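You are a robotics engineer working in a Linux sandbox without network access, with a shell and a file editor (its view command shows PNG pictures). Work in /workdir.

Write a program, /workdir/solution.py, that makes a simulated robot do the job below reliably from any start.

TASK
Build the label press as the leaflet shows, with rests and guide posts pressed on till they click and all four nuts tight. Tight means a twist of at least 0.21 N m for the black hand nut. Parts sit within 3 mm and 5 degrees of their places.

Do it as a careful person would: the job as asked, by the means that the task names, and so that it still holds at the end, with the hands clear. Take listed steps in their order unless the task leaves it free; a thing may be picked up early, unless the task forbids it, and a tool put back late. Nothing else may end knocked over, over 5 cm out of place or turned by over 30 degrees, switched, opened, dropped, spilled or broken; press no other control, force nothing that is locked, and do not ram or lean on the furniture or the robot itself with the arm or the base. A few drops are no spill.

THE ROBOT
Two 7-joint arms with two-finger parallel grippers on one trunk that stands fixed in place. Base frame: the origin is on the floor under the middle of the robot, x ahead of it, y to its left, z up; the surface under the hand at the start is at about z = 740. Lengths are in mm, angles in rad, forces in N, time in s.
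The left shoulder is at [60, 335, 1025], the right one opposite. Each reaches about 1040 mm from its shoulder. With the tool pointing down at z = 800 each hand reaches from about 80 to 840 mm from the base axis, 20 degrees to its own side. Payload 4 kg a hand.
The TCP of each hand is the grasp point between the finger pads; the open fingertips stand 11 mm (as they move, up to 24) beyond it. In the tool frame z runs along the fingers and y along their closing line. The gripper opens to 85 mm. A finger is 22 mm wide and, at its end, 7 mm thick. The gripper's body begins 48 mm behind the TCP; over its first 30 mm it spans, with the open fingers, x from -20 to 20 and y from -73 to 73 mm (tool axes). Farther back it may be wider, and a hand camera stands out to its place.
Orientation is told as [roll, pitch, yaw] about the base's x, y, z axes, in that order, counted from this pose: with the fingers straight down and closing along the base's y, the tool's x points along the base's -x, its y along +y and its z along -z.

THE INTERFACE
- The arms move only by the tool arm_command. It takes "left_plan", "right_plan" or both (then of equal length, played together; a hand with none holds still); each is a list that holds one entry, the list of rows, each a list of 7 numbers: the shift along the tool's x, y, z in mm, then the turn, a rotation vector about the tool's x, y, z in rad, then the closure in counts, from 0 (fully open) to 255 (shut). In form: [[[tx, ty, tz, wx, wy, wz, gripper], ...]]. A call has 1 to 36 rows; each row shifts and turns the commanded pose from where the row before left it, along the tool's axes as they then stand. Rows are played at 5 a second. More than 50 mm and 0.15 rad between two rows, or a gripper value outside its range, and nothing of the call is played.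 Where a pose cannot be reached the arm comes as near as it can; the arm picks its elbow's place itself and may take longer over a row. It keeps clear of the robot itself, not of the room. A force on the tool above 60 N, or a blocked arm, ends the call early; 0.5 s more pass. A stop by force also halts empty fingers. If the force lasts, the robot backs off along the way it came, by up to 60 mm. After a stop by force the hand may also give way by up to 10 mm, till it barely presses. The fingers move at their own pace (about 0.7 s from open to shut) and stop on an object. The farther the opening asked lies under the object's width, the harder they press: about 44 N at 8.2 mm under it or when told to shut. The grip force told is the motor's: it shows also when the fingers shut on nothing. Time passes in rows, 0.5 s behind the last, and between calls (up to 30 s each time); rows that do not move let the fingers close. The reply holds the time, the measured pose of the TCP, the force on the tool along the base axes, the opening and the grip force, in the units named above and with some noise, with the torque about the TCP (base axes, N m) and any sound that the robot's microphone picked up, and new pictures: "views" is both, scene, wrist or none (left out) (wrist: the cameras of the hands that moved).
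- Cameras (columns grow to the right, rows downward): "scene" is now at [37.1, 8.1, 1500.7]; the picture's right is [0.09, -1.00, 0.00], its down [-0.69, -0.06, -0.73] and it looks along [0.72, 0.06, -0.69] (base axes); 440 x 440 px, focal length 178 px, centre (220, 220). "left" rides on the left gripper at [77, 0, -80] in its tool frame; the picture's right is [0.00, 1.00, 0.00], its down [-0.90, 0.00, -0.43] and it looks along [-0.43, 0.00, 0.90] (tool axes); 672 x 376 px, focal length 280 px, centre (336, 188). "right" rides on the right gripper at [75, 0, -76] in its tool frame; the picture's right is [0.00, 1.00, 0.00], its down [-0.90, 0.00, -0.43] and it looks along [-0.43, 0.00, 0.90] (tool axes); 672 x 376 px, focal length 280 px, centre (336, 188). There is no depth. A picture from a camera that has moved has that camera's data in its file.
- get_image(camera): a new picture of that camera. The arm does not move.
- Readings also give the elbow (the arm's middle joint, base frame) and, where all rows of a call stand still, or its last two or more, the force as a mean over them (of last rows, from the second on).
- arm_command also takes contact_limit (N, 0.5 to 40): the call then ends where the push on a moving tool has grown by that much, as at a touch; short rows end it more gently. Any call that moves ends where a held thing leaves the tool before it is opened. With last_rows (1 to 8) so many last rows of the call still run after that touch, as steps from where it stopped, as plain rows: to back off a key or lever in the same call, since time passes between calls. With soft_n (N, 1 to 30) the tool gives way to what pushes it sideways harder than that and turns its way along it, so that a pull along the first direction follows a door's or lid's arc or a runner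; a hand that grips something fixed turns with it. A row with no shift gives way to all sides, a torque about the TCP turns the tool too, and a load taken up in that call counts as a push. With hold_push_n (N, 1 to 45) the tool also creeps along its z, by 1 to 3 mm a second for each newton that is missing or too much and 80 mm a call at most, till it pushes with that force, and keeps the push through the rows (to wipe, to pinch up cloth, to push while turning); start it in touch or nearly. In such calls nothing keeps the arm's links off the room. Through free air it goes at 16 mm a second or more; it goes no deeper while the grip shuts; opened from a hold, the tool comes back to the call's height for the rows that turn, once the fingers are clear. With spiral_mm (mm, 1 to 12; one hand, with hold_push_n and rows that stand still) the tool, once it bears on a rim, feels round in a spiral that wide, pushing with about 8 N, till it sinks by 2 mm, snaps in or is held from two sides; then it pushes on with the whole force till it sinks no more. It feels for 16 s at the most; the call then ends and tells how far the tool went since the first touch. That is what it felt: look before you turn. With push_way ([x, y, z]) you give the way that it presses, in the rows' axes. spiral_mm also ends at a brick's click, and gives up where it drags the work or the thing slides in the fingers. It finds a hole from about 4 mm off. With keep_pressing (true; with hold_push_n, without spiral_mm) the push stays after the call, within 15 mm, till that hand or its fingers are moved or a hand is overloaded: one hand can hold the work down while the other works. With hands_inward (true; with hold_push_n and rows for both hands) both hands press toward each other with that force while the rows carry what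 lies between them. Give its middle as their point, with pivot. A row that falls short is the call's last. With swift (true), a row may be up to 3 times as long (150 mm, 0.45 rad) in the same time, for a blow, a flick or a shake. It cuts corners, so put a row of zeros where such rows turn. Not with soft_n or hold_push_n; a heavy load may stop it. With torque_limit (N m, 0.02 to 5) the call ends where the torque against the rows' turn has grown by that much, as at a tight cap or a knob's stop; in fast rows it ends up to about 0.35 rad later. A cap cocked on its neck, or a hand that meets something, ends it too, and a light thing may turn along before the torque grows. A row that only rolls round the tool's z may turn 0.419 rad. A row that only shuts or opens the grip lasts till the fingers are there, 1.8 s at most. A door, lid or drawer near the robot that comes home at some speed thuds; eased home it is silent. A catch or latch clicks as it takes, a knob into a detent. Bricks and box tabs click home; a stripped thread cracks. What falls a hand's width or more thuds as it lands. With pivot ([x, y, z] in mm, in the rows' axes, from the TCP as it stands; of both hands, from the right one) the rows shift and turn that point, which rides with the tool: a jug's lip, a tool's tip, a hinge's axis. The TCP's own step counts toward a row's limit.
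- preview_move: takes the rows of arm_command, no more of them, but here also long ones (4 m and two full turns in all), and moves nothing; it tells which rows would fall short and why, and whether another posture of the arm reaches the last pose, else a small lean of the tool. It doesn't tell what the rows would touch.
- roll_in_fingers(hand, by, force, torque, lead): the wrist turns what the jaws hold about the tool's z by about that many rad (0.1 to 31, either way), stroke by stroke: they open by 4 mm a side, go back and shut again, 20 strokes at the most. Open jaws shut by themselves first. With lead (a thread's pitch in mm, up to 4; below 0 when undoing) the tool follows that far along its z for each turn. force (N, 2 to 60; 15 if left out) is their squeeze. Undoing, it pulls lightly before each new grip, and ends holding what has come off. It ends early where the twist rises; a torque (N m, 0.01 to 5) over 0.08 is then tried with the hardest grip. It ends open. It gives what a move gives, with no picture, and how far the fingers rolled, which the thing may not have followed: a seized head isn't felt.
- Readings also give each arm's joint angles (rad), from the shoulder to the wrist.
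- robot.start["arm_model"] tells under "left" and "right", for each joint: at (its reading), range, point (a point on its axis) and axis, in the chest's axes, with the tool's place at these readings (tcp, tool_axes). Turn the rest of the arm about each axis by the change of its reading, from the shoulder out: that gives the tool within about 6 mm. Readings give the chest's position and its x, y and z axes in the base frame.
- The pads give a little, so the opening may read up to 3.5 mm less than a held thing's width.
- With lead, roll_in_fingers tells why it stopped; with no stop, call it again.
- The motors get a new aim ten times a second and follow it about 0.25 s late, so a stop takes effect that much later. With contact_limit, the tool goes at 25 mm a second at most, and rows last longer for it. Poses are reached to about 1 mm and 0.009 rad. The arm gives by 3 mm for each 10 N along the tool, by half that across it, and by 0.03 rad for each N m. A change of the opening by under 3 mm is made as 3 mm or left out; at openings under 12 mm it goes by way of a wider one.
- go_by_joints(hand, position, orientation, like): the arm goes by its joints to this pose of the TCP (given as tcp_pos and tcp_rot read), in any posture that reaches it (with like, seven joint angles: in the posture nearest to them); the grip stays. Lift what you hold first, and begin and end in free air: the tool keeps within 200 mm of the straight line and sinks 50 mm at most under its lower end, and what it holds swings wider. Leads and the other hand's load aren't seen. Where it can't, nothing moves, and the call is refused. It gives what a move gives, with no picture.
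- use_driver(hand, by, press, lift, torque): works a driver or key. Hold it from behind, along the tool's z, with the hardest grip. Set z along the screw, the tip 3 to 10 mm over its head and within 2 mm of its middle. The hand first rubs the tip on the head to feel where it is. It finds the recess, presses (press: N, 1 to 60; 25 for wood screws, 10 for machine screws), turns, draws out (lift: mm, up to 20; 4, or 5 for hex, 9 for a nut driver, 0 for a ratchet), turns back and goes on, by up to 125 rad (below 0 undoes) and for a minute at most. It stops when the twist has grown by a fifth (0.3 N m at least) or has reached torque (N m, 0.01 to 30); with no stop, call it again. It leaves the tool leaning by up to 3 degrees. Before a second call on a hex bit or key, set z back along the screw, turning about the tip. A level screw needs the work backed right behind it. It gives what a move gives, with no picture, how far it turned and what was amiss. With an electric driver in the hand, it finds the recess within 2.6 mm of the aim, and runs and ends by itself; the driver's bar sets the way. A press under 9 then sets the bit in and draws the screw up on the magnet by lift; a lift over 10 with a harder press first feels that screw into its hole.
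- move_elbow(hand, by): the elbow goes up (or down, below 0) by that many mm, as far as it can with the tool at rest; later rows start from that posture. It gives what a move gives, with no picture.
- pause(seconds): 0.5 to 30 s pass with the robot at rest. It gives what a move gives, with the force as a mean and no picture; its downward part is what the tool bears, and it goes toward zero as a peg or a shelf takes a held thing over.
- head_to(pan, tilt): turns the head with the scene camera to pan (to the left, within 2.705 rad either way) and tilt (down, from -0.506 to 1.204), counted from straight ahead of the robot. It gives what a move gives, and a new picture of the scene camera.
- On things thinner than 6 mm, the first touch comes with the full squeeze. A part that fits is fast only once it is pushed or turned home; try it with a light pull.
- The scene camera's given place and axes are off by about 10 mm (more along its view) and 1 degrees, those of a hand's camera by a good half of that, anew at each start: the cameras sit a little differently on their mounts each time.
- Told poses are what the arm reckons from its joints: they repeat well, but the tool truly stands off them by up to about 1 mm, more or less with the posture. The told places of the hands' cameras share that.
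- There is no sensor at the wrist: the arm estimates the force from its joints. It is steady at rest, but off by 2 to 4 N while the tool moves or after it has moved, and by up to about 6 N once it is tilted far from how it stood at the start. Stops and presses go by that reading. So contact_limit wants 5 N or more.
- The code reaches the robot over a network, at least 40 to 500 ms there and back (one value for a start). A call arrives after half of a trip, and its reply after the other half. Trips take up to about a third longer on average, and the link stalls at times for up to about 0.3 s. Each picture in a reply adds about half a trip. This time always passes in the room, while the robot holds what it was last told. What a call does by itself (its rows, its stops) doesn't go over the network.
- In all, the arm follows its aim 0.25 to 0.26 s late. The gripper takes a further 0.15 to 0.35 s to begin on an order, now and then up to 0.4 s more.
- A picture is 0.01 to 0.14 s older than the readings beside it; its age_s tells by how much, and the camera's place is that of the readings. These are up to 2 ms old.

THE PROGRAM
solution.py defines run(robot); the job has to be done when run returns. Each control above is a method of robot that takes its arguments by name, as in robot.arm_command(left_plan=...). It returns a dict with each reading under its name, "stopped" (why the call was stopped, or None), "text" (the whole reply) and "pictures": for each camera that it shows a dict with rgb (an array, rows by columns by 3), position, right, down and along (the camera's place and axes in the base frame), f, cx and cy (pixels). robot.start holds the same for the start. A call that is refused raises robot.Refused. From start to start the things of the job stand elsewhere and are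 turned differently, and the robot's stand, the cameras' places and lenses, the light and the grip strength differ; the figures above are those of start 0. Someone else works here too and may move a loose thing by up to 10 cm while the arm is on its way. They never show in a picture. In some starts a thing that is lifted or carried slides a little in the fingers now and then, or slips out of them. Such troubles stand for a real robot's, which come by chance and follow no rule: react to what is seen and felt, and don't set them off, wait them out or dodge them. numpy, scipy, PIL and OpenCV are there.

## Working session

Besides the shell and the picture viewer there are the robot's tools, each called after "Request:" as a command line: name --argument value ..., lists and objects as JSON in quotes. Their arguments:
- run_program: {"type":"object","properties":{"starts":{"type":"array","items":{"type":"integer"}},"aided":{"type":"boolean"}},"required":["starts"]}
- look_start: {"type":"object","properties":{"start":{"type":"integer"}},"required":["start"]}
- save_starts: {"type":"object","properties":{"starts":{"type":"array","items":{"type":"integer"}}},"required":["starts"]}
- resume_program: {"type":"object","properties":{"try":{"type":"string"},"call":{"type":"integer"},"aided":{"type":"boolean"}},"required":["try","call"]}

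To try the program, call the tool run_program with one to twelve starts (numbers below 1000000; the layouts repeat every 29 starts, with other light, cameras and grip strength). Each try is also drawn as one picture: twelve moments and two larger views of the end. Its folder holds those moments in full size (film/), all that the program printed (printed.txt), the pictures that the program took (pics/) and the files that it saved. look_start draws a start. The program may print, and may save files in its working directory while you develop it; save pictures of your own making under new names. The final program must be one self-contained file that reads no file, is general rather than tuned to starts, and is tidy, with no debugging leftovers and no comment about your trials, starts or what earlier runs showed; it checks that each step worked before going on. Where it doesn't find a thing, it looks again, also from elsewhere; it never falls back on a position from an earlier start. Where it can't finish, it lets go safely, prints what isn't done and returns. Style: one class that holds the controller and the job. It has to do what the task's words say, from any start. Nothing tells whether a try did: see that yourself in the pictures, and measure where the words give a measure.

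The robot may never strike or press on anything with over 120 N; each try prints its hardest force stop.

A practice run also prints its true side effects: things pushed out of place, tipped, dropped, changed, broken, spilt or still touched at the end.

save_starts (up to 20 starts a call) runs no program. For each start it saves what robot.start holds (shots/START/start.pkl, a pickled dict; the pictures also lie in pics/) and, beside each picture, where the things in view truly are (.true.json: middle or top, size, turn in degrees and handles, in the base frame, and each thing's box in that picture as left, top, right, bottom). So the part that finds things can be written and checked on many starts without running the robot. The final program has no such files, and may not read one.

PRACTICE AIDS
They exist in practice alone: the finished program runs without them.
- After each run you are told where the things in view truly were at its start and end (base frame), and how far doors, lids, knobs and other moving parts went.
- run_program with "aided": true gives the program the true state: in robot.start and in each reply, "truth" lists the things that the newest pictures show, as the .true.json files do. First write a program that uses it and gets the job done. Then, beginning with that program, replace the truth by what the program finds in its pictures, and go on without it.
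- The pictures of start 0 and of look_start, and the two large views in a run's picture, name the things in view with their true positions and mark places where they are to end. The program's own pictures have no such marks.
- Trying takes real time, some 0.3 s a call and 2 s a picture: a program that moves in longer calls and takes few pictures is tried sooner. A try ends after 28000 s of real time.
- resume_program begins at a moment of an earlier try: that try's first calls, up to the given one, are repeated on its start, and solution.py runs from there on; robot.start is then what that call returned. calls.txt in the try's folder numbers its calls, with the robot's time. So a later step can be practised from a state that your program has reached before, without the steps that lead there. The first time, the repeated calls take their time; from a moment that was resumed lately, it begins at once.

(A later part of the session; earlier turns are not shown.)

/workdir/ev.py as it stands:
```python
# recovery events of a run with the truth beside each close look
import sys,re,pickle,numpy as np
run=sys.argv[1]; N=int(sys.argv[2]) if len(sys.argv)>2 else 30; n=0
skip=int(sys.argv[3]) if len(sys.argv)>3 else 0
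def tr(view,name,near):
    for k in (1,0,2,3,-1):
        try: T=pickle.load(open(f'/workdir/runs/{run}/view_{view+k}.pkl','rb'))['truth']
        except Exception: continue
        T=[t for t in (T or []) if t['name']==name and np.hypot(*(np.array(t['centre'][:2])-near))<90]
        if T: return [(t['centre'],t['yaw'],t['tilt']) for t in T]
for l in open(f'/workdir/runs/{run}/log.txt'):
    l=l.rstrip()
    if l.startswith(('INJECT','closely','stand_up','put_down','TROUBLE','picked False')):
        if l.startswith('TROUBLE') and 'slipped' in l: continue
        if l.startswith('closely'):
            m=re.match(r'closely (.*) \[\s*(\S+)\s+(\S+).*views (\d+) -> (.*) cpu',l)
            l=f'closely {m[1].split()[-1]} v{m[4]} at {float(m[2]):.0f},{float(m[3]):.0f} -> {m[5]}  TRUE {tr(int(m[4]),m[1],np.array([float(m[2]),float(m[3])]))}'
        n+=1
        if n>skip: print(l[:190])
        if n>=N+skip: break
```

Request:
run_program --starts '[178,179,180,181,182,183,184,185,186,187,188,189]' --aided true

```text
start 178: the program ran to its end; ended at 1108 s after 428 calls; force stops 0; side effects: none; picture: runs/037_start178/film.png
truly, at the start (base frame, mm): press board middle [800.0, 18.0, 776.0], turned -96.0 degrees; white platen middle [586.0, 222.0, 745.0], turned -111.0 degrees; hinge bar middle [871.0, -331.0, 759.0], turned -87.0 degrees; printing screen middle [784.0, 298.0, 750.0], turned -92.0 degrees; brass strip middle [581.0, 22.0, 745.0], turned -90.0 degrees; blue bearing block middle [761.0, -220.0, 750.0], turned -89.0 degrees; yellow bearing top middle [758.0, -313.0, 747.0], turned -93.0 degrees; blue bearing block middle [716.0, -269.0, 750.0], turned -97.0 degrees; yellow bearing top middle [738.0, -393.0, 747.0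], turned -62.0 degrees; red rubber rest middle [541.0, 306.0, 746.0], turned -79.0 degrees; red rubber rest middle [577.0, 362.0, 746.0], turned -83.0 degrees; white guide post middle [621.0, 134.0, 755.0], turned -81.0 degrees; white guide post middle [700.0, -175.0, 755.0], turned -94.0 degrees; black hand nut middle [644.0, -202.0, 748.0], turned -112.0 degrees; black hand nut middle [570.0, -215.0, 748.0], turned -117.0 degrees; black hand nut middle [543.0, -296.0, 748.0], turned -85.0 degrees
truly, at the end (base frame, mm): press board middle [800.0, 18.0, 776.0], turned -96.0 degrees; white platen middle [611.0, 475.0, 745.0], turned 0.0 degrees; hinge bar middle [871.0, -331.0, 759.0], turned -87.0 degrees; printing screen middle [784.0, 298.0, 750.0], turned -92.0 degrees; brass strip middle [581.0, 22.0, 745.0], turned -90.0 degrees; blue bearing block middle [761.0, -220.0, 750.0], turned -89.0 degrees; yellow bearing top middle [758.0, -313.0, 747.0], turned -93.0 degrees; blue bearing block middle [716.0, -269.0, 750.0], turned -97.0 degrees; yellow bearing top middle [738.0, -393.0, 747.0], turned -62.0 degrees; red rubber rest middle [541.0, 306.0, 746.0], turned -79.0 degrees; red rubber rest middle [577.0, 362.0, 746.0], turned -83.0 degrees; white guide post middle [700.0, -175.0, 755.0], turned -94.0 degrees; black hand nut middle [644.0, -202.0, 748.0], turned -112.0 degrees; black hand nut middle [570.0, -215.0, 748.0], turned -117.0 degrees; black hand nut middle [543.0, -296.0, 748.0], turned -85.0 degrees; black hand nut middle [586.0, -403.0, 748.0], turned -63.0 degrees
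TROUBLE step 1 RuntimeError('the white platen slipped out of the fingers')
TROUBLE step 1 RuntimeError('a white platen could not be picked up')
TROUBLE step 1 RuntimeError('a white platen could not be picked up')
GIVEN UP 'a white platen could not be picked up'
Stopped: 'a white platen could not be picked up'. Not done: fit a white platen, fit a red rubber rest, fit a red rubber rest, fit a white guide post, fit a white guide post, fit a blue bearing block, fit a blue bearing block, fit a hinge bar, fit a yellow bearing top, fit a yellow bearing top, fit a black hand nut, fit a black hand nut, fit a printing screen, fit a brass strip, fit a black hand nut, fit a black hand nut, slide the press back.
calls 428 t 1107.50

start 179: the program ran to its end; ended at 2613 s after 644 calls; force stops 0; side effects: none; picture: runs/037_start179/film.png
truly, at the start (base frame, mm): press board middle [791.0, 25.0, 776.0], turned -93.0 degrees; white platen middle [590.0, 215.0, 745.0], turned -86.0 degrees; hinge bar middle [898.0, -270.0, 759.0], turned -104.0 degrees; printing screen middle [782.0, 291.0, 750.0], turned -97.0 degrees; brass strip middle [604.0, 14.0, 745.0], turned -82.0 degrees; blue bearing block middle [736.0, -188.0, 750.0], turned -100.0 degrees; yellow bearing top middle [787.0, -322.0, 747.0], turned -85.0 degrees; blue bearing block middle [764.0, -246.0, 750.0], turned -69.0 degrees; yellow bearing top middle [736.0, -423.0, 747.0], turned -64.0 degrees; red rubber rest middle [620.0, 312.0, 746.0], turned -77.0 degrees; red rubber rest middle [675.0, 435.0, 746.0], turned -91.0 degrees; white guide post middle [548.0, 106.0, 755.0], turned -72.0 degrees; white guide post middle [586.0, -121.0, 755.0], turned -66.0 degrees; black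 hand nut middle [629.0, -181.0, 748.0], turned -80.0 degrees; black hand nut middle [714.0, -316.0, 748.0], turned -78.0 degrees; black hand nut middle [580.0, -302.0, 748.0], turned -63.0 degrees
truly, at the end (base frame, mm): press board middle [789.0, 24.0, 776.0], turned -93.0 degrees; hinge bar middle [860.0, 21.0, 799.0], turned -93.0 degrees; printing screen middle [777.0, 25.0, 788.0], turned -93.0 degrees; brass strip middle [856.0, 21.0, 801.0], turned -93.0 degrees; blue bearing block middle [867.0, -92.0, 776.0], turned -93.0 degrees; yellow bearing top middle [879.0, 132.0, 793.0], turned -93.0 degrees; blue bearing block middle [880.0, 132.0, 776.0], turned -93.0 degrees; yellow bearing top middle [866.0, -93.0, 793.0], turned -93.0 degrees; white guide post middle [713.0, -77.0, 781.0], turned -78.0 degrees; white guide post middle [725.0, 133.0, 781.0], turned -35.0 degrees; black hand nut middle [888.0, -94.0, 808.0], turned -114.0 degrees; black hand nut middle [852.0, -34.0, 814.0], turned -84.0 degrees; black hand nut middle [901.0, 130.0, 808.0], turned 16.0 degrees; black hand nut middle [858.0, 76.0, 814.0], turned -72.0 degrees
TROUBLE step 1 RuntimeError('the white platen slipped out of the fingers')
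TROUBLE step 2 RuntimeError('the red rubber rest slipped out of the fingers')
TROUBLE step 8 RuntimeError('the hinge bar slipped out of the fingers')
TROUBLE step 8 RuntimeError('the hinge bar slipped out of the fingers')
TROUBLE step 12 RuntimeError('the black hand nut slipped out of the fingers')
TROUBLE step 14 RuntimeError('the brass strip slipped out of the fingers')
TROUBLE step 16 RuntimeError('the black hand nut slipped out of the fingers')
The press is built.
calls 644 t 2612.60

start 180: the program ran to its end; ended at 2110 s after 571 calls; force stops 0; side effects: none; picture: runs/037_start180/film.png
truly, at the start (base frame, mm): press board middle [801.0, 1.0, 776.0], turned -86.0 degrees; white platen middle [566.0, 239.0, 745.0], turned -90.0 degrees; hinge bar middle [834.0, -302.0, 759.0], turned -98.0 degrees; printing screen middle [774.0, 293.0, 750.0], turned -90.0 degrees; brass strip middle [604.0, -40.0, 745.0], turned -57.0 degrees; blue bearing block middle [733.0, -174.0, 750.0], turned -99.0 degrees; yellow bearing top middle [726.0, -321.0, 747.0], turned -88.0 degrees; blue bearing block middle [734.0, -273.0, 750.0], turned -74.0 degrees; yellow bearing top middle [722.0, -410.0, 747.0], turned -75.0 degrees; red rubber rest middle [630.0, 304.0, 746.0], turned -116.0 degrees; red rubber rest middle [539.0, 344.0, 746.0], turned -86.0 degrees; white guide post middle [623.0, 181.0, 755.0], turned -105.0 degrees; white guide post middle [624.0, -137.0, 755.0], turned -63.0 degrees; black hand nut middle [638.0, -186.0, 748.0], turned -95.0 degrees; black hand nut middle [577.0, -220.0, 748.0], turned -120.0 degrees; black hand nut middle [594.0, -286.0, 748.0], turned -77.0 degrees
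truly, at the end (base frame, mm): press board middle [799.0, 1.0, 776.0], turned -86.0 degrees; hinge bar middle [870.0, 6.0, 799.0], turned -86.0 degrees; printing screen middle [787.0, -1.0, 788.0], turned -86.0 degrees; brass strip middle [866.0, 5.0, 801.0], turned -86.0 degrees; blue bearing block middle [875.0, 119.0, 776.0], turned -86.0 degrees; yellow bearing top middle [875.0, 118.0, 793.0], turned -86.0 degrees; blue bearing block middle [891.0, -104.0, 776.0], turned -86.0 degrees; yellow bearing top middle [891.0, -104.0, 793.0], turned -86.0 degrees; white guide post middle [721.0, 101.0, 781.0], turned -115.0 degrees; white guide post middle [736.0, -109.0, 781.0], turned -41.0 degrees; black hand nut middle [896.0, 120.0, 808.0], turned -82.0 degrees; black hand nut middle [869.0, -50.0, 814.0], turned -124.0 degrees; black hand nut middle [861.0, 60.0, 814.0], turned -89.0 degrees; black hand nut middle [912.0, -103.0, 808.0], turned -132.0 degrees
TROUBLE step 8 RuntimeError('the hinge bar slipped out of the fingers')
TROUBLE step 10 RuntimeError('the yellow bearing top slipped out of the fingers')
TROUBLE step 11 RuntimeError('the black hand nut slipped out of the fingers')
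TROUBLE step 15 RuntimeError('the black hand nut slipped out of the fingers')
The press is built.
calls 571 t 2110.10

start 181: the program ran to its end; ended at 2226 s after 673 calls; force stops 0; side effects: none; picture: runs/037_start181/film.png
truly, at the start (base frame, mm): press board middle [747.0, 37.0, 776.0], turned -89.0 degrees; white platen middle [624.0, 259.0, 745.0], turned -96.0 degrees; hinge bar middle [842.0, -273.0, 759.0], turned -99.0 degrees; printing screen middle [783.0, 322.0, 750.0], turned -89.0 degrees; brass strip middle [552.0, 27.0, 745.0], turned -84.0 degrees; blue bearing block middle [752.0, -201.0, 750.0], turned -74.0 degrees; yellow bearing top middle [733.0, -336.0, 747.0], turned -84.0 degrees; blue bearing block middle [733.0, -260.0, 750.0], turned -74.0 degrees; yellow bearing top middle [731.0, -429.0, 747.0], turned -82.0 degrees; red rubber rest middle [556.0, 334.0, 746.0], turned -115.0 degrees; red rubber rest middle [618.0, 404.0, 746.0], turned -67.0 degrees; white guide post middle [575.0, 174.0, 755.0], turned -80.0 degrees; white guide post middle [664.0, -156.0, 755.0], turned -73.0 degrees; black hand nut middle [599.0, -222.0, 748.0], turned -60.0 degrees; black hand nut middle [655.0, -223.0, 748.0], turned -78.0 degrees; black hand nut middle [573.0, -312.0, 748.0], turned -106.0 degrees
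truly, at the end (base frame, mm): press board middle [745.0, 36.0, 776.0], turned -89.0 degrees; hinge bar middle [817.0, 39.0, 799.0], turned -89.0 degrees; printing screen middle [734.0, 36.0, 788.0], turned -89.0 degrees; brass strip middle [813.0, 38.0, 801.0], turned -89.0 degrees; blue bearing block middle [833.0, -73.0, 776.0], turned -89.0 degrees; yellow bearing top middle [827.0, 150.0, 793.0], turned -89.0 degrees; blue bearing block middle [828.0, 150.0, 776.0], turned -89.0 degrees; yellow bearing top middle [832.0, -74.0, 793.0], turned -89.0 degrees; white guide post middle [673.0, 140.0, 781.0], turned -95.0 degrees; white guide post middle [677.0, -71.0, 781.0], turned -96.0 degrees; black hand nut middle [813.0, -16.0, 814.0], turned -76.0 degrees; black hand nut middle [849.0, 150.0, 808.0], turned -72.0 degrees; black hand nut middle [853.0, -74.0, 808.0], turned -122.0 degrees; black hand nut middle [811.0, 94.0, 814.0], turned -105.0 degrees
TROUBLE step 1 RuntimeError('the white platen slipped out of the fingers')
solution.py:1810: UserWarning: Gimbal lock detected. Setting third angle to zero since it is not possible to uniquely determine all angles.
  with open('log.txt','a') as f: f.write(' '.join(_fmt(x) for x in a)+'\n')
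TROUBLE step 5 RuntimeError('the white guide post slipped out of the fingers')
TROUBLE step 6 RuntimeError('the blue bearing block slipped out of the fingers')
TROUBLE step 8 RuntimeError('the hinge bar slipped out of the fingers')
TROUBLE step 9 RuntimeError('the yellow bearing top slipped out of the fingers')
The press is built.
calls 673 t 2225.90

start 182: the program ran to its end; ended at 2360 s after 653 calls; force stops 0; side effects: none; picture: runs/037_start182/film.png
truly, at the start (base frame, mm): press board middle [743.0, -22.0, 776.0], turned -89.0 degrees; white platen middle [626.0, 250.0, 745.0], turned -111.0 degrees; hinge bar middle [876.0, -337.0, 759.0], turned -109.0 degrees; printing screen middle [793.0, 321.0, 750.0], turned -81.0 degrees; brass strip middle [558.0, 16.0, 745.0], turned -104.0 degrees; blue bearing block middle [743.0, -216.0, 750.0], turned -88.0 degrees; yellow bearing top middle [725.0, -329.0, 747.0], turned -92.0 degrees; blue bearing block middle [762.0, -273.0, 750.0], turned -97.0 degrees; yellow bearing top middle [720.0, -421.0, 747.0], turned -61.0 degrees; red rubber rest middle [581.0, 346.0, 746.0], turned -80.0 degrees; red rubber rest middle [572.0, 420.0, 746.0], turned -121.0 degrees; white guide post middle [641.0, 152.0, 755.0], turned -64.0 degrees; white guide post middle [571.0, -131.0, 755.0], turned -78.0 degrees; black hand nut middle [666.0, -202.0, 748.0], turned -58.0 degrees; black hand nut middle [564.0, -179.0, 748.0], turned -88.0 degrees; black hand nut middle [597.0, -272.0, 748.0], turned -112.0 degrees
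truly, at the end (base frame, mm): press board middle [742.0, -22.0, 776.0], turned -89.0 degrees; hinge bar middle [814.0, -20.0, 799.0], turned -89.0 degrees; printing screen middle [731.0, -21.0, 788.0], turned -89.0 degrees; brass strip middle [810.0, -21.0, 801.0], turned -89.0 degrees; blue bearing block middle [826.0, 92.0, 776.0], turned -89.0 degrees; yellow bearing top middle [825.0, 92.0, 793.0], turned -90.0 degrees; blue bearing block middle [829.0, -132.0, 776.0], turned -89.0 degrees; yellow bearing top middle [829.0, -132.0, 793.0], turned -89.0 degrees; white guide post middle [674.0, -128.0, 781.0], turned -176.0 degrees; white guide post middle [671.0, 83.0, 781.0], turned -63.0 degrees; black hand nut middle [847.0, 92.0, 808.0], turned -57.0 degrees; black hand nut middle [850.0, -132.0, 808.0], turned -118.0 degrees; black hand nut middle [808.0, 35.0, 814.0], turned -132.0 degrees; black hand nut middle [810.0, -75.0, 814.0], turned -91.0 degrees
TROUBLE step 2 RuntimeError('the red rubber rest slipped out of the fingers')
TROUBLE step 4 RuntimeError('the white guide post slipped out of the fingers')
TROUBLE step 5 RuntimeError('the white guide post does not sit in its place')
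TROUBLE step 8 RuntimeError('the hinge bar slipped out of the fingers')
TROUBLE step 10 RuntimeError('the yellow bearing top slipped out of the fingers')
The press is built.
calls 653 t 2359.50

start 183: the program ran to its end; ended at 2932 s after 779 calls; force stops 0; side effects: none; picture: runs/037_start183/film.png
truly, at the start (base frame, mm): press board middle [773.0, 11.0, 776.0], turned -103.0 degrees; white platen middle [626.0, 268.0, 745.0], turned -108.0 degrees; hinge bar middle [860.0, -326.0, 759.0], turned -97.0 degrees; printing screen middle [798.0, 332.0, 750.0], turned -98.0 degrees; brass strip middle [547.0, -21.0, 745.0], turned -91.0 degrees; blue bearing block middle [752.0, -185.0, 750.0], turned -83.0 degrees; yellow bearing top middle [762.0, -294.0, 747.0], turned -89.0 degrees; blue bearing block middle [765.0, -231.0, 750.0], turned -84.0 degrees; yellow bearing top middle [716.0, -367.0, 747.0], turned -50.0 degrees; red rubber rest middle [622.0, 358.0, 746.0], turned -79.0 degrees; red rubber rest middle [541.0, 290.0, 746.0], turned -96.0 degrees; white guide post middle [574.0, 82.0, 755.0], turned -100.0 degrees; white guide post middle [654.0, -177.0, 755.0], turned -107.0 degrees; black hand nut middle [568.0, -179.0, 748.0], turned -91.0 degrees; black hand nut middle [607.0, -278.0, 748.0], turned -90.0 degrees; black hand nut middle [598.0, -338.0, 748.0], turned -120.0 degrees
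truly, at the end (base frame, mm): press board middle [771.0, 11.0, 776.0], turned -103.0 degrees; hinge bar middle [841.0, -5.0, 799.0], turned -103.0 degrees; printing screen middle [760.0, 14.0, 788.0], turned -103.0 degrees; brass strip middle [837.0, -4.0, 801.0], turned -103.0 degrees; yellow bearing top middle [879.0, 100.0, 793.0], turned -103.0 degrees; blue bearing block middle [880.0, 100.0, 776.0], turned -103.0 degrees; yellow bearing top middle [828.0, -117.0, 793.0], turned -103.0 degrees; white guide post middle [727.0, 129.0, 781.0], turned -90.0 degrees; black hand nut middle [900.0, 96.0, 808.0], turned -99.0 degrees; black hand nut middle [849.0, 49.0, 814.0], turned -116.0 degrees; black hand nut middle [824.0, -58.0, 814.0], turned -111.0 degrees
TROUBLE step 3 RuntimeError('the red rubber rest slipped out of the fingers')
TROUBLE step 7 RuntimeError('the blue bearing block slipped out of the fingers')
TROUBLE step 8 RuntimeError('the hinge bar slipped out of the fingers')
TROUBLE step 11 RuntimeError('the black hand nut slipped out of the fingers')
TROUBLE step 12 RuntimeError('the black hand nut slipped out of the fingers')
TROUBLE step 13 RuntimeError('the printing screen slipped out of the fingers')
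TROUBLE step 14 RuntimeError('the brass strip slipped out of the fingers')
solution.py:1810: UserWarning: Gimbal lock detected. Setting third angle to zero since it is not possible to uniquely determine all angles.
  with open('log.txt','a') as f: f.write(' '.join(_fmt(x) for x in a)+'\n')
TROUBLE step 15 RuntimeError('the black hand nut slipped out of the fingers')
The press is built.
calls 779 t 2931.50

start 184: the program ran to its end; ended at 3102 s after 883 calls; force stops 0; side effects: none; picture: runs/037_start184/film.png
truly, at the start (base frame, mm): press board middle [760.0, 3.0, 776.0], turned -88.0 degrees; white platen middle [575.0, 235.0, 745.0], turned -76.0 degrees; hinge bar middle [851.0, -324.0, 759.0], turned -93.0 degrees; printing screen middle [791.0, 276.0, 750.0], turned -77.0 degrees; brass strip middle [541.0, 23.0, 745.0], turned -92.0 degrees; blue bearing block middle [766.0, -187.0, 750.0], turned -108.0 degrees; yellow bearing top middle [719.0, -340.0, 747.0], turned -93.0 degrees; blue bearing block middle [752.0, -274.0, 750.0], turned -100.0 degrees; yellow bearing top middle [728.0, -394.0, 747.0], turned -76.0 degrees; red rubber rest middle [581.0, 332.0, 746.0], turned -81.0 degrees; red rubber rest middle [641.0, 390.0, 746.0], turned -68.0 degrees; white guide post middle [565.0, 133.0, 755.0], turned -117.0 degrees; white guide post middle [566.0, -188.0, 755.0], turned -112.0 degrees; black hand nut middle [677.0, -179.0, 748.0], turned -99.0 degrees; black hand nut middle [668.0, -288.0, 748.0], turned -69.0 degrees; black hand nut middle [589.0, -315.0, 748.0], turned -57.0 degrees
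truly, at the end (base frame, mm): press board middle [757.0, 2.0, 776.0], turned -89.0 degrees; hinge bar middle [828.0, 4.0, 799.0], turned -89.0 degrees; printing screen middle [745.0, 2.0, 788.0], turned -89.0 degrees; brass strip middle [823.0, 5.0, 801.0], turned -89.0 degrees; blue bearing block middle [843.0, -108.0, 776.0], turned -89.0 degrees; yellow bearing top middle [839.0, 115.0, 793.0], turned -89.0 degrees; blue bearing block middle [839.0, 115.0, 776.0], turned -89.0 degrees; yellow bearing top middle [843.0, -108.0, 793.0], turned -89.0 degrees; white guide post middle [689.0, -105.0, 781.0], turned -101.0 degrees; white guide post middle [684.0, 106.0, 781.0], turned -79.0 degrees; black hand nut middle [860.0, 117.0, 808.0], turned -94.0 degrees; black hand nut middle [824.0, -51.0, 814.0], turned -70.0 degrees; black hand nut middle [865.0, -107.0, 808.0], turned -70.0 degrees; black hand nut middle [822.0, 59.0, 814.0], turned -87.0 degrees
TROUBLE step 1 RuntimeError('the white platen slipped out of the fingers')
TROUBLE step 1 RuntimeError('the white platen would not go on')
TROUBLE step 5 RuntimeError('the white guide post slipped out of the fingers')
TROUBLE step 6 RuntimeError('the blue bearing block slipped out of the fingers')
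TROUBLE step 7 RuntimeError('the blue bearing block slipped out of the fingers')
solution.py:1810: UserWarning: Gimbal lock detected. Setting third angle to zero since it is not possible to uniquely determine all angles.
  with open('log.txt','a') as f: f.write(' '.join(_fmt(x) for x in a)+'\n')
TROUBLE step 8 RuntimeError('the hinge bar slipped out of the fingers')
TROUBLE step 9 RuntimeError('the yellow bearing top slipped out of the fingers')
TROUBLE step 10 RuntimeError('the yellow bearing top slipped out of the fingers')
TROUBLE step 12 RuntimeError('the black hand nut slipped out of the fingers')
TROUBLE step 14 RuntimeError('the brass strip slipped out of the fingers')
The press is built.
calls 883 t 3102.00

start 185: the program ran to its end; ended at 1916 s after 822 calls; force stops 0; side effects: none; picture: runs/037_start185/film.png
truly, at the start (base frame, mm): press board middle [769.0, 0.0, 776.0], turned -86.0 degrees; white platen middle [595.0, 249.0, 745.0], turned -65.0 degrees; hinge bar middle [855.0, -322.0, 759.0], turned -92.0 degrees; printing screen middle [785.0, 339.0, 750.0], turned -79.0 degrees; brass strip middle [545.0, -34.0, 745.0], turned -89.0 degrees; blue bearing block middle [731.0, -208.0, 750.0], turned -67.0 degrees; yellow bearing top middle [721.0, -331.0, 747.0], turned -89.0 degrees; blue bearing block middle [761.0, -271.0, 750.0], turned -70.0 degrees; yellow bearing top middle [760.0, -421.0, 747.0], turned -101.0 degrees; red rubber rest middle [562.0, 366.0, 746.0], turned -106.0 degrees; red rubber rest middle [575.0, 421.0, 746.0], turned -105.0 degrees; white guide post middle [609.0, 75.0, 755.0], turned -82.0 degrees; white guide post middle [566.0, -137.0, 755.0], turned -108.0 degrees; black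 hand nut middle [654.0, -216.0, 748.0], turned -84.0 degrees; black hand nut middle [602.0, -244.0, 748.0], turned -107.0 degrees; black hand nut middle [593.0, -345.0, 748.0], turned -91.0 degrees
truly, at the end (base frame, mm): press board middle [607.0, 0.0, 776.0], turned -90.0 degrees; white platen middle [577.0, 0.0, 771.0], turned -90.0 degrees; hinge bar middle [680.0, -1.0, 799.0], turned -90.0 degrees; printing screen middle [785.0, 339.0, 750.0], turned -79.0 degrees; brass strip middle [560.0, 251.0, 745.0], turned -90.0 degrees; blue bearing block middle [693.0, 112.0, 776.0], turned -90.0 degrees; yellow bearing top middle [689.0, -163.0, 747.0], turned 124.0 degrees; blue bearing block middle [693.0, -112.0, 776.0], turned -90.0 degrees; yellow bearing top middle [760.0, -421.0, 747.0], turned -101.0 degrees; red rubber rest middle [512.0, 59.0, 772.0], turned -93.0 degrees; red rubber rest middle [513.0, -61.0, 772.0], turned 173.0 degrees; white guide post middle [537.0, 105.0, 781.0], turned -80.0 degrees; white guide post middle [538.0, -106.0, 781.0], turned -108.0 degrees; black hand nut middle [654.0, -216.0, 748.0], turned -84.0 degrees; black hand nut middle [606.0, -246.0, 748.0], turned -109.0 degrees; black hand nut middle [593.0, -345.0, 748.0], turned -91.0 degrees
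TROUBLE step 1 RuntimeError('the white platen slipped out of the fingers')
TROUBLE step 2 RuntimeError('the red rubber rest slipped out of the fingers')
TROUBLE step 3 RuntimeError('the red rubber rest slipped out of the fingers')
TROUBLE step 8 RuntimeError('the hinge bar slipped out of the fingers')
TROUBLE step 9 RuntimeError('the yellow bearing top slipped out of the fingers')
TROUBLE step 9 RuntimeError('a part keeps falling over')
TROUBLE step 9 RuntimeError('a part keeps falling over')
GIVEN UP 'a part keeps falling over'
Stopped: 'a part keeps falling over'. Not done: fit a yellow bearing top, fit a yellow bearing top, fit a black hand nut, fit a black hand nut, fit a printing screen, fit a brass strip, fit a black hand nut, fit a black hand nut, slide the press back.
calls 822 t 1916.10

start 186: the program ran to its end; ended at 2446 s after 757 calls; force stops 0; side effects: none; picture: runs/037_start186/film.png
truly, at the start (base frame, mm): press board middle [788.0, 5.0, 776.0], turned -90.0 degrees; white platen middle [597.0, 261.0, 745.0], turned -84.0 degrees; hinge bar middle [842.0, -277.0, 759.0], turned -88.0 degrees; printing screen middle [789.0, 302.0, 750.0], turned -92.0 degrees; brass strip middle [604.0, -35.0, 745.0], turned -72.0 degrees; blue bearing block middle [730.0, -195.0, 750.0], turned -114.0 degrees; yellow bearing top middle [759.0, -324.0, 747.0], turned -79.0 degrees; blue bearing block middle [729.0, -264.0, 750.0], turned -87.0 degrees; yellow bearing top middle [716.0, -380.0, 747.0], turned -74.0 degrees; red rubber rest middle [658.0, 238.0, 746.0], turned -120.0 degrees; red rubber rest middle [587.0, 372.0, 746.0], turned -89.0 degrees; white guide post middle [659.0, 185.0, 755.0], turned -79.0 degrees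; white guide post middle [650.0, -164.0, 755.0], turned -109.0 degrees; black hand nut middle [600.0, -199.0, 748.0], turned -71.0 degrees; black hand nut middle [650.0, -274.0, 748.0], turned -108.0 degrees; black hand nut middle [560.0, -314.0, 748.0], turned -95.0 degrees
truly, at the end (base frame, mm): press board middle [786.0, 6.0, 776.0], turned -89.0 degrees; hinge bar middle [858.0, 7.0, 799.0], turned -89.0 degrees; printing screen middle [775.0, 6.0, 788.0], turned -89.0 degrees; brass strip middle [854.0, 8.0, 801.0], turned -89.0 degrees; blue bearing block middle [874.0, -103.0, 776.0], turned -89.0 degrees; yellow bearing top middle [869.0, 121.0, 793.0], turned -89.0 degrees; blue bearing block middle [869.0, 120.0, 776.0], turned -89.0 degrees; yellow bearing top middle [874.0, -103.0, 793.0], turned -89.0 degrees; white guide post middle [714.0, 111.0, 781.0], turned -84.0 degrees; white guide post middle [718.0, -100.0, 781.0], turned -92.0 degrees; black hand nut middle [894.0, -103.0, 808.0], turned -95.0 degrees; black hand nut middle [890.0, 121.0, 808.0], turned -130.0 degrees; black hand nut middle [852.0, 62.0, 814.0], turned -177.0 degrees; black hand nut middle [854.0, -48.0, 814.0], turned -84.0 degrees
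TROUBLE step 1 RuntimeError('the white platen slipped out of the fingers')
TROUBLE step 2 RuntimeError('the red rubber rest slipped out of the fingers')
TROUBLE step 3 RuntimeError('the red rubber rest slipped out of the fingers')
TROUBLE step 5 RuntimeError('the white guide post slipped out of the fingers')
TROUBLE step 6 RuntimeError('the blue bearing block slipped out of the fingers')
TROUBLE step 8 RuntimeError('the hinge bar slipped out of the fingers')
TROUBLE step 13 RuntimeError('the printing screen slipped out of the fingers')
TROUBLE step 14 RuntimeError('the brass strip slipped out of the fingers')
TROUBLE step 15 RuntimeError('the black hand nut slipped out of the fingers')
The press is built.
calls 757 t 2445.80

start 187: the program ran to its end; ended at 2818 s after 942 calls; force stops 0; side effects: none; picture: runs/037_start187/film.png
truly, at the start (base frame, mm): press board middle [756.0, -17.0, 776.0], turned -88.0 degrees; white platen middle [576.0, 227.0, 745.0], turned -100.0 degrees; hinge bar middle [886.0, -324.0, 759.0], turned -67.0 degrees; printing screen middle [780.0, 291.0, 750.0], turned -98.0 degrees; brass strip middle [568.0, 6.0, 745.0], turned -98.0 degrees; blue bearing block middle [725.0, -195.0, 750.0], turned -72.0 degrees; yellow bearing top middle [739.0, -332.0, 747.0], turned -81.0 degrees; blue bearing block middle [718.0, -279.0, 750.0], turned -96.0 degrees; yellow bearing top middle [760.0, -394.0, 747.0], turned -88.0 degrees; red rubber rest middle [544.0, 311.0, 746.0], turned -79.0 degrees; red rubber rest middle [627.0, 429.0, 746.0], turned -128.0 degrees; white guide post middle [603.0, 129.0, 755.0], turned -85.0 degrees; white guide post middle [599.0, -136.0, 755.0], turned -74.0 degrees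; black hand nut middle [627.0, -214.0, 748.0], turned -109.0 degrees; black hand nut middle [559.0, -189.0, 748.0], turned -83.0 degrees; black hand nut middle [563.0, -334.0, 748.0], turned -87.0 degrees
truly, at the end (base frame, mm): press board middle [755.0, -17.0, 776.0], turned -87.0 degrees; hinge bar middle [826.0, -13.0, 799.0], turned -87.0 degrees; printing screen middle [743.0, -18.0, 788.0], turned -87.0 degrees; brass strip middle [822.0, -14.0, 801.0], turned -87.0 degrees; blue bearing block middle [834.0, 99.0, 776.0], turned -87.0 degrees; yellow bearing top middle [845.0, -125.0, 793.0], turned -87.0 degrees; blue bearing block middle [846.0, -125.0, 776.0], turned -87.0 degrees; yellow bearing top middle [833.0, 99.0, 793.0], turned -87.0 degrees; white guide post middle [691.0, -126.0, 781.0], turned -119.0 degrees; white guide post middle [679.0, 84.0, 781.0], turned -57.0 degrees; black hand nut middle [855.0, 100.0, 808.0], turned -111.0 degrees; black hand nut middle [824.0, -69.0, 814.0], turned -137.0 degrees; black hand nut middle [867.0, -123.0, 808.0], turned -102.0 degrees; black hand nut middle [818.0, 41.0, 814.0], turned -52.0 degrees
TROUBLE step 1 RuntimeError('the white platen slipped out of the fingers')
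TROUBLE step 3 RuntimeError('the red rubber rest slipped out of the fingers')
TROUBLE step 3 RuntimeError('a part keeps falling over')
TROUBLE step 5 RuntimeError('the white guide post slipped out of the fingers')
TROUBLE step 8 RuntimeError('the hinge bar does not sit in its place')
TROUBLE step 8 RuntimeError('the hinge bar slipped out of the fingers')
The press is built.
calls 942 t 2818.20

start 188: the program ran to its end; ended at 2614 s after 771 calls; force stops 0; side effects: none; picture: runs/037_start188/film.png
truly, at the start (base frame, mm): press board middle [751.0, -7.0, 776.0], turned -80.0 degrees; white platen middle [612.0, 230.0, 745.0], turned -98.0 degrees; hinge bar middle [856.0, -334.0, 759.0], turned -86.0 degrees; printing screen middle [787.0, 316.0, 750.0], turned -91.0 degrees; brass strip middle [553.0, -10.0, 745.0], turned -79.0 degrees; blue bearing block middle [750.0, -215.0, 750.0], turned -92.0 degrees; yellow bearing top middle [758.0, -314.0, 747.0], turned -80.0 degrees; blue bearing block middle [739.0, -258.0, 750.0], turned -84.0 degrees; yellow bearing top middle [727.0, -421.0, 747.0], turned -89.0 degrees; red rubber rest middle [636.0, 326.0, 746.0], turned -82.0 degrees; red rubber rest middle [639.0, 411.0, 746.0], turned -99.0 degrees; white guide post middle [551.0, 130.0, 755.0], turned -92.0 degrees; white guide post middle [682.0, -211.0, 755.0], turned -81.0 degrees; black hand nut middle [599.0, -212.0, 748.0], turned -67.0 degrees; black hand nut middle [620.0, -264.0, 748.0], turned -83.0 degrees; black hand nut middle [651.0, -316.0, 748.0], turned -81.0 degrees
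truly, at the end (base frame, mm): press board middle [750.0, -8.0, 776.0], turned -80.0 degrees; hinge bar middle [821.0, 4.0, 799.0], turned -80.0 degrees; printing screen middle [739.0, -10.0, 788.0], turned -80.0 degrees; brass strip middle [817.0, 3.0, 801.0], turned -80.0 degrees; blue bearing block middle [815.0, 118.0, 776.0], turned -80.0 degrees; yellow bearing top middle [852.0, -103.0, 793.0], turned -80.0 degrees; blue bearing block middle [853.0, -104.0, 776.0], turned -80.0 degrees; yellow bearing top middle [814.0, 117.0, 793.0], turned -80.0 degrees; white guide post middle [699.0, -124.0, 781.0], turned -88.0 degrees; white guide post middle [663.0, 84.0, 781.0], turned -60.0 degrees; black hand nut middle [835.0, 121.0, 808.0], turned -57.0 degrees; black hand nut middle [807.0, 58.0, 814.0], turned -66.0 degrees; black hand nut middle [874.0, -100.0, 808.0], turned -87.0 degrees; black hand nut middle [825.0, -51.0, 814.0], turned -97.0 degrees
TROUBLE step 1 RuntimeError('the white platen slipped out of the fingers')
TROUBLE step 5 RuntimeError('the white guide post slipped out of the fingers')
TROUBLE step 6 RuntimeError('the blue bearing block slipped out of the fingers')
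TROUBLE step 14 RuntimeError('the brass strip slipped out of the fingers')
TROUBLE step 16 RuntimeError('the black hand nut slipped out of the fingers')
TROUBLE step 16 RuntimeError('the black hand nut slipped out of the fingers')
The press is built.
calls 771 t 2613.90

start 189: the program ran to its end; ended at 1999 s after 683 calls; force stops 0; side effects: none; picture: runs/037_start189/film.png
truly, at the start (base frame, mm): press board middle [793.0, 0.0, 776.0], turned -85.0 degrees; white platen middle [599.0, 243.0, 745.0], turned -63.0 degrees; hinge bar middle [863.0, -347.0, 759.0], turned -75.0 degrees; printing screen middle [796.0, 302.0, 750.0], turned -99.0 degrees; brass strip middle [587.0, -23.0, 745.0], turned -95.0 degrees; blue bearing block middle [761.0, -180.0, 750.0], turned -100.0 degrees; yellow bearing top middle [732.0, -317.0, 747.0], turned -90.0 degrees; blue bearing block middle [752.0, -248.0, 750.0], turned -70.0 degrees; yellow bearing top middle [734.0, -385.0, 747.0], turned -101.0 degrees; red rubber rest middle [570.0, 326.0, 746.0], turned -85.0 degrees; red rubber rest middle [652.0, 356.0, 746.0], turned -112.0 degrees; white guide post middle [542.0, 158.0, 755.0], turned -110.0 degrees; white guide post middle [634.0, -148.0, 755.0], turned -93.0 degrees; black hand nut middle [596.0, -191.0, 748.0], turned -102.0 degrees; black hand nut middle [668.0, -228.0, 748.0], turned -69.0 degrees; black hand nut middle [600.0, -338.0, 748.0], turned -115.0 degrees
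truly, at the end (base frame, mm): 
TROUBLE step 1 RuntimeError('the white platen slipped out of the fingers')
TROUBLE step 2 RuntimeError('the red rubber rest slipped out of the fingers')
TROUBLE step 6 RuntimeError('the blue bearing block slipped out of the fingers')
TROUBLE step 9 RuntimeError('the yellow bearing top slipped out of the fingers')
TROUBLE step 10 RuntimeError('the yellow bearing top slipped out of the fingers')
TROUBLE step 11 RuntimeError('the black hand nut slipped out of the fingers')
TROUBLE step 12 RuntimeError('a black hand nut could not be picked up')
TROUBLE step 12 RuntimeError('a black hand nut could not be picked up')
GIVEN UP 'a black hand nut could not be picked up'
Stopped: 'a black hand nut could not be picked up'. Not done: fit a black hand nut, fit a printing screen, fit a brass strip, fit a black hand nut, fit a black hand nut, slide the press back.
calls 683 t 1998.50
```

```bash
cd /workdir; grep -c INJECT runs/037_*/log.txt | tr '\n' ' '; echo; echo == 178; python3 ev.py 037_start178 14; echo == 185;  python3 ev.py 037_start185 200 | tail -42 | head -16; echo == 189; python3 ev.py 037_start189 200 | tail -32 | head -20
```

```text
runs/037_start178/log.txt:1 runs/037_start179/log.txt:6 runs/037_start180/log.txt:4 runs/037_start181/log.txt:5 runs/037_start182/log.txt:4 runs/037_start183/log.txt:8 runs/037_start184/log.txt:9 runs/037_start185/log.txt:5 runs/037_start186/log.txt:9 runs/037_start187/log.txt:4 runs/037_start188/log.txt:5 runs/037_start189/log.txt:6 
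== 178
INJECT white platen row 9 of 23
closely platen v27 at 655,113 -> <653.9 130.7 740.0 | -0.0 0.0 2.2>  TRUE [([655.0, 131.0, 745.0], -88.0, 0)]
stand_up white platen <653.9 130.7 740.0 | -0.0 0.0 2.2>
closely platen v32 at 655,131 -> <654.0 130.7 740.0 | -0.0 0.0 2.1>  TRUE [([655.0, 131.0, 745.0], -88.0, 0)]
stand_up white platen <654.0 130.7 740.0 | -0.0 0.0 2.1>
put_down white platen <610.0 475.0 740.0 | -0.0 -0.0 90.0> left w 56.00 tool <567.1 474.9 763.6 | -179.8 -49.6 0.0>
closely platen v38 at 611,476 -> <610.1 475.4 740.0 | 0.0 0.0 90.8>  TRUE [([611.0, 476.0, 745.0], 1.0, 0)]
stand_up white platen <610.1 475.4 740.0 | 0.0 0.0 90.8>
put_down white platen <610.0 475.0 740.0 | 0.0 0.0 90.0> left w 56.00 tool <610.3 475.0 762.3 | 180.0 -0.1 0.1>
closely platen v44 at 611,474 -> <611.0 474.6 740.0 | 0.0 0.0 90.1>  TRUE [([612.0, 475.0, 745.0], 0.0, 0)]
stand_up white platen <611.0 474.6 740.0 | 0.0 0.0 90.1>
put_down white platen <610.0 475.0 740.0 | 0.0 0.0 90.0> left w 56.00 tool <610.1 474.9 762.0 | -179.7 -0.1 0.0>
closely platen v50 at 611,474 -> <610.5 474.9 740.0 | 0.0 0.0 90.3>  TRUE [([611.0, 475.0, 745.0], 0.0, 0)]
stand_up white platen <610.5 474.9 740.0 | 0.0 0.0 90.3>
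== 185
closely top v117 at 690,-162 -> <690.0 -162.5 754.0 | 180.0 0.0 33.7>  TRUE [([689.0, -163.0, 747.0], 124.0, 180)]
stand_up yellow bearing top <690.0 -162.5 754.0 | 180.0 0.0 33.7>
closely top v122 at 690,-162 -> <690.0 -162.5 754.0 | 180.0 0.0 -146.4>  TRUE [([689.0, -163.0, 747.0], 124.0, 180)]
stand_up yellow bearing top <690.0 -162.5 754.0 | 180.0 0.0 -146.4>
closely top v127 at 690,-162 -> <689.9 -162.7 754.0 | 180.0 0.0 33.6>  TRUE [([689.0, -163.0, 747.0], 124.0, 180)]
stand_up yellow bearing top <689.9 -162.7 754.0 | 180.0 0.0 33.6>
closely top v132 at 690,-162 -> <690.0 -162.5 754.0 | 180.0 0.0 33.7>  TRUE [([689.0, -163.0, 747.0], 124.0, 180)]
stand_up yellow bearing top <690.0 -162.5 754.0 | 180.0 0.0 33.7>
closely top v137 at 690,-162 -> <690.0 -162.5 754.0 | 180.0 0.0 33.7>  TRUE [([689.0, -163.0, 747.0], 124.0, 180)]
stand_up yellow bearing top <690.0 -162.5 754.0 | 180.0 0.0 33.7>
closely top v142 at 690,-162 -> <689.9 -162.5 754.0 | 180.0 0.0 33.6>  TRUE [([689.0, -163.0, 747.0], 124.0, 180)]
stand_up yellow bearing top <689.9 -162.5 754.0 | 180.0 0.0 33.6>
closely top v147 at 690,-162 -> <689.9 -162.5 754.0 | 180.0 0.0 33.7>  TRUE [([689.0, -163.0, 747.0], 124.0, 180)]
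stand_up yellow bearing top <689.9 -162.5 754.0 | 180.0 0.0 33.7>
closely top v152 at 690,-162 -> <689.9 -162.5 754.0 | 180.0 0.0 33.7>  TRUE [([689.0, -163.0, 747.0], 124.0, 180)]
stand_up yellow bearing top <689.9 -162.5 754.0 | 180.0 0.0 33.7>
== 189
stand_up yellow bearing top <689.5 -182.7 754.0 | 180.0 0.0 9.6>
put_down yellow bearing top <710.0 -325.0 751.0 | 90.0 -0.0 170.0> right w 66.00 tool <708.5 -333.9 759.7 | -179.4 -65.2 79.7>
closely top v113 at 711,-318 -> <709.8 -324.5 751.0 | -90.0 0.0 -9.8>  TRUE [([712.0, -319.0, 751.0], 80.0, 90)]
stand_up yellow bearing top <709.8 -324.5 751.0 | -90.0 0.0 -9.8>
put_down yellow bearing top <685.0 -350.0 740.0 | 0.0 0.0 -90.0> right w 66.00 tool <673.0 -350.0 759.2 | -179.7 -65.0 -0.4>
closely top v119 at 686,-350 -> <685.2 -349.8 740.0 | 0.0 0.0 90.1>  TRUE [([686.0, -351.0, 747.0], 0.0, 0)]
INJECT black hand nut row 8 of 17
closely nut v129 at 716,-81 -> None  TRUE None
closely nut v133 at 645,-80 -> None  TRUE None
closely nut v137 at 650,-8 -> None  TRUE None
closely nut v141 at 693,-125 -> None  TRUE None
closely nut v146 at 675,-106 -> None  TRUE None
closely nut v151 at 705,-129 -> None  TRUE None
closely nut v156 at 668,-264 -> <666.3 -264.0 740.0 | 0.0 0.0 17.8>  TRUE [([669.0, -223.0, 748.0], 83.0, 180), ([667.0, -265.0, 748.0], -63.0, 0)]
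picked False
picked False
put_down black hand nut <660.0 350.0 740.0 | 0.0 0.0 60.0> left w 29.50 tool <651.1 350.1 770.1 | 179.9 -35.0 -0.2>
picked False
picked False
picked False
```

```bash
cd /workdir && grep -v "^  #" runs/037_start178/log.txt | sed -n '/INJECT/,$p' | grep -v "^  File\|^    \|Traceback" | head -40 | cut -c1-200; echo; grep -v "^  #" runs/037_start185/log.txt | sed -n '/=== step 9/,$p' | grep -v "^  File\|^    \|Traceback" | head -30 | cut -c1-200
```

```text
INJECT white platen row 9 of 23
TROUBLE step 1 RuntimeError('the white platen slipped out of the fingers')
RuntimeError: the white platen slipped out of the fingers

clear_hands
  board <799.9 17.8 765.8 | -0.0 -0.1 -6.3> share 0.99 440.00
find white platen [677.26 121.33 805.24] fallen True
  board <799.8 18.1 766.3 | 0.2 -0.1 -6.3> share 0.97 242.00
closely white platen [654.93 113.35 750.  ] views 27 -> <653.9 130.7 740.0 | -0.0 0.0 2.2> cpu 3.74
found <653.9 130.7 740.0 | -0.0 0.0 2.2>
stand_up white platen <653.9 130.7 740.0 | -0.0 0.0 2.2>
  touch 10 left 7.47
find white platen [653.94 130.72 740.  ] fallen True
  board <799.7 18.1 766.4 | 0.1 -0.1 -6.3> share 0.95 223.60
closely white platen [654.93 130.54 750.  ] views 32 -> <654.0 130.7 740.0 | -0.0 0.0 2.1> cpu 3.83
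found <654.0 130.7 740.0 | -0.0 0.0 2.1>
stand_up white platen <654.0 130.7 740.0 | -0.0 0.0 2.1>
  touch 10 left -0.03
put_down white platen <610.0 475.0 740.0 | -0.0 -0.0 90.0> left w 56.00 tool <567.1 474.9 763.6 | -179.8 -49.6 0.0>
  touch 8 left 4.10
find white platen [610. 475. 740.] fallen True
closely white platen [611.   476.29 750.  ] views 38 -> <610.1 475.4 740.0 | 0.0 0.0 90.8> cpu 3.78
found <610.1 475.4 740.0 | 0.0 0.0 90.8>
stand_up white platen <610.1 475.4 740.0 | 0.0 0.0 90.8>
  touch 10 left -0.32
put_down white platen <610.0 475.0 740.0 | 0.0 0.0 90.0> left w 56.00 tool <610.3 475.0 762.3 | 180.0 -0.1 0.1>
  touch 8 left 4.00
find white platen [610. 475. 740.] fallen True
closely white platen [611.   474.38 750.  ] views 44 -> <611.0 474.6 740.0 | 0.0 0.0 90.1> cpu 4.00
found <611.0 474.6 740.0 | 0.0 0.0 90.1>
stand_up white platen <611.0 474.6 740.0 | 0.0 0.0 90.1>
  touch 10 left -0.62
put_down white platen <610.0 475.0 740.0 | 0.0 0.0 90.0> left w 56.00 tool <610.1 474.9 762.0 | -179.7 -0.1 0.0>
  touch 8 left 4.00
find white platen [610. 475. 740.] fallen True
closely white platen [611.   474.38 750.  ] views 50 -> <610.5 474.9 740.0 | 0.0 0.0 90.3> cpu 3.84
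found <610.5 474.9 740.0 | 0.0 0.0 90.3>
stand_up white platen <610.5 474.9 740.0 | 0.0 0.0 90.3>
  touch 10 left -0.32
put_down white platen <610.0 475.0 740.0 | 0.0 0.0 90.0> left w 56.00 tool <610.1 475.1 762.4 | 179.8 0.0 0.2>

=== step 9 fit a yellow bearing top after call 346 t 778.90
  board <607.9 0.4 765.9 | 0.1 0.1 0.2> share 0.85 468.10
check True views 1 0.95 [-0.73 -0.31 -0.75] [-0.37  1.25 -0.14]
pick yellow bearing top <721.4 -330.5 739.8 | -0.0 0.0 0.5> right cost 13.68 w 22 38 hd 1 lean 25
  touch 10 left -0.85
picked True
INJECT yellow bearing top row 8 of 28
TROUBLE step 9 RuntimeError('the yellow bearing top slipped out of the fingers')
RuntimeError: the yellow bearing top slipped out of the fingers

clear_hands
  board <607.7 0.0 765.6 | 0.2 -0.1 0.2> share 0.86 927.90
find yellow bearing top [ 711.85 -164.09  836.79] fallen True
  board <609.0 -0.1 766.1 | -0.1 -0.0 -0.0> share 0.79 457.00
closely yellow bearing top [ 702. -156.  750.] views 97 -> <689.9 -162.5 754.0 | 180.0 0.0 33.7> cpu 4.00
found <689.9 -162.5 754.0 | 180.0 0.0 33.7>
stand_up yellow bearing top <689.9 -162.5 754.0 | 180.0 0.0 33.7>
  touch 10 left 5.26
find yellow bearing top [ 689.94 -162.49  754.  ] fallen True
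  board <608.8 -0.2 765.9 | -0.0 -0.1 -0.0> share 0.87 495.50
closely yellow bearing top [ 690.  -163.5  750. ] views 102 -> <690.0 -162.7 754.0 | 180.0 0.0 33.7> cpu 3.77
found <690.0 -162.7 754.0 | 180.0 0.0 33.7>
stand_up yellow bearing top <690.0 -162.7 754.0 | 180.0 0.0 33.7>
  touch 10 left 3.86
find yellow bearing top [ 689.98 -162.67  754.  ] fallen True
  board <609.0 -0.3 765.9 | -0.1 -0.0 -0.1> share 0.86 479.80
closely yellow bearing top [ 690. -162.  750.] views 107 -> <690.0 -162.6 754.0 | 180.0 0.0 33.6> cpu 4.03
found <690.0 -162.6 754.0 | 180.0 0.0 33.6>
stand_up yellow bearing top <690.0 -162.6 754.0 | 180.0 0.0 33.6>
  touch 10 left 3.86
```

```bash
cd /workdir && grep -v "^  #" runs/037_start189/log.txt | sed -n '/=== step 11/,$p' | grep -v "^  File\|^    \|Traceback" | head -75 | cut -c1-220
```

```text
=== step 11 fit a black hand nut after call 481 t 1280.90
pick black hand nut <595.1 -190.2 740.0 | 0.0 -0.0 -0.0> right cost 5.14 w 29.50 45.50 hd 15 lean 0
  touch 10 left 0.18
picked True
INJECT black hand nut row 8 of 17
TROUBLE step 11 RuntimeError('the black hand nut slipped out of the fingers')
RuntimeError: the black hand nut slipped out of the fingers

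clear_hands
  board <608.9 -0.5 765.2 | -0.4 0.1 0.2> share 0.91 1009.40
find black hand nut [ 693.39 -125.02  836.67] fallen True
  board <606.6 1.1 765.9 | -0.5 0.0 0.2> share 0.69 499.90
closely black hand nut [715.5 -81.  750. ] views 129 -> None cpu 4.66
  board <607.1 0.4 765.5 | -0.3 -0.1 0.4> share 0.85 748.70
closely black hand nut [645.  -79.5 750. ] views 133 -> None cpu 4.73
  board <607.2 0.6 765.4 | -0.3 0.0 0.3> share 0.89 654.80
closely black hand nut [649.5  -7.5 750. ] views 137 -> None cpu 4.98
  board <607.1 0.3 765.4 | -0.1 -0.1 0.3> share 0.90 798.30
closely black hand nut [ 693.39 -125.02  836.67] views 141 -> None cpu 4.81
  board <607.0 0.4 765.7 | -0.3 -0.1 0.4> share 0.74 574.40
closely black hand nut [ 675.  -106.5  750. ] views 146 -> None cpu 4.52
  board <607.5 0.5 766.5 | 0.2 -0.2 0.4> share 0.76 387.40
closely black hand nut [ 705. -129.  750.] views 151 -> None cpu 4.44
closely black hand nut [ 667.5 -264.   750. ] views 156 -> <666.3 -264.0 740.0 | 0.0 0.0 17.8> cpu 4.62
found <666.3 -264.0 740.0 | 0.0 0.0 17.8>
pick black hand nut <599.6 -336.7 740.0 | 0.0 -0.0 -0.0> right cost 5.27 w 29.50 45.50 hd 0 lean 0
  touch 10 left -0.46
picked True
  held <713.7 -110.5 821.3 | -0.2 0.2 15.0> share 0.94 moved [-0.94  0.52 -0.34] [0.01 0.   0.  ]
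  board <608.3 0.9 767.1 | -0.1 -0.4 0.7> share 0.72 382.40
  touch 7 left 2.87
put_on left 7.37
  board <608.0 0.3 766.2 | -0.1 -0.0 0.3> share 0.79 956.90
=== step 12 fit a black hand nut after call 602 t 1813.40
pick black hand nut <667.2 -222.8 740.0 | 0.0 -0.0 -0.0> left cost 3.61 w 29.50 45.50 hd -60 lean 35
  take_in nut:[667.0, -223.0]->None
picked False
find black hand nut [ 667.18 -222.76  739.98] fallen False
  take_in nut:None->[667.0, -222.0]
found <667.1 -222.2 740.0 | -0.0 -0.0 0.0>
pick black hand nut <667.1 -222.2 740.0 | -0.0 -0.0 0.0> left cost 3.61 w 29.50 45.50 hd -60 lean 35
  take_in nut:[667.0, -222.0]->None
picked False
find black hand nut [ 667.15 -222.22  740.01] fallen False
  take_in nut:None->[667.0, -222.0]
found <667.4 -222.2 740.0 | -0.0 -0.0 -0.0>
pick black hand nut <667.4 -222.2 740.0 | -0.0 -0.0 -0.0> left cost 3.62 w 29.50 45.50 hd -60 lean 35
  touch 10 left 0.32
picked True
put_down black hand nut <660.0 350.0 740.0 | 0.0 0.0 60.0> left w 29.50 tool <651.1 350.1 770.1 | 179.9 -35.0 -0.2>
  touch 8 left 4.01
pick black hand nut <660.0 350.0 740.0 | 0.0 0.0 60.0> left cost 5.09 w 29.50 45.50 hd -0 lean 0
  take_in nut:[660.0, 350.0]->None
picked False
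find black hand nut [660. 350. 740.] fallen False
  take_in nut:None->[661.0, 350.0]
found <660.6 349.6 740.0 | -0.0 0.0 -0.0>
pick black hand nut <660.6 349.6 740.0 | -0.0 0.0 -0.0> left cost 5.08 w 29.50 45.50 hd -0 lean 0
  take_in nut:[661.0, 350.0]->None
picked False
find black hand nut [660.57 349.63 740.02] fallen False
  take_in nut:None->[661.0, 350.0]
found <660.7 349.6 740.0 | -0.0 0.0 -0.0>
pick black hand nut <660.7 349.6 740.0 | -0.0 0.0 -0.0> left cost 5.08 w 29.50 45.50 hd -0 lean 0
  take_in nut:[661.0, 350.0]->None
picked False
find black hand nut [660.67 349.65 740.02] fallen False
  take_in nut:None->[661.0, 350.0]
found <660.7 349.9 740.0 | 0.0 0.0 0.0>
pick black hand nut <660.7 349.9 740.0 | 0.0 0.0 0.0> left cost 5.08 w 29.50 45.50 hd 0 lean 0
  take_in nut:[661.0, 350.0]->None
picked False
find black hand nut [660.67 349.85 740.01] fallen False
  take_in nut:None->[661.0, 350.0]
found <660.6 349.8 740.0 | -0.0 0.0 0.0>
```

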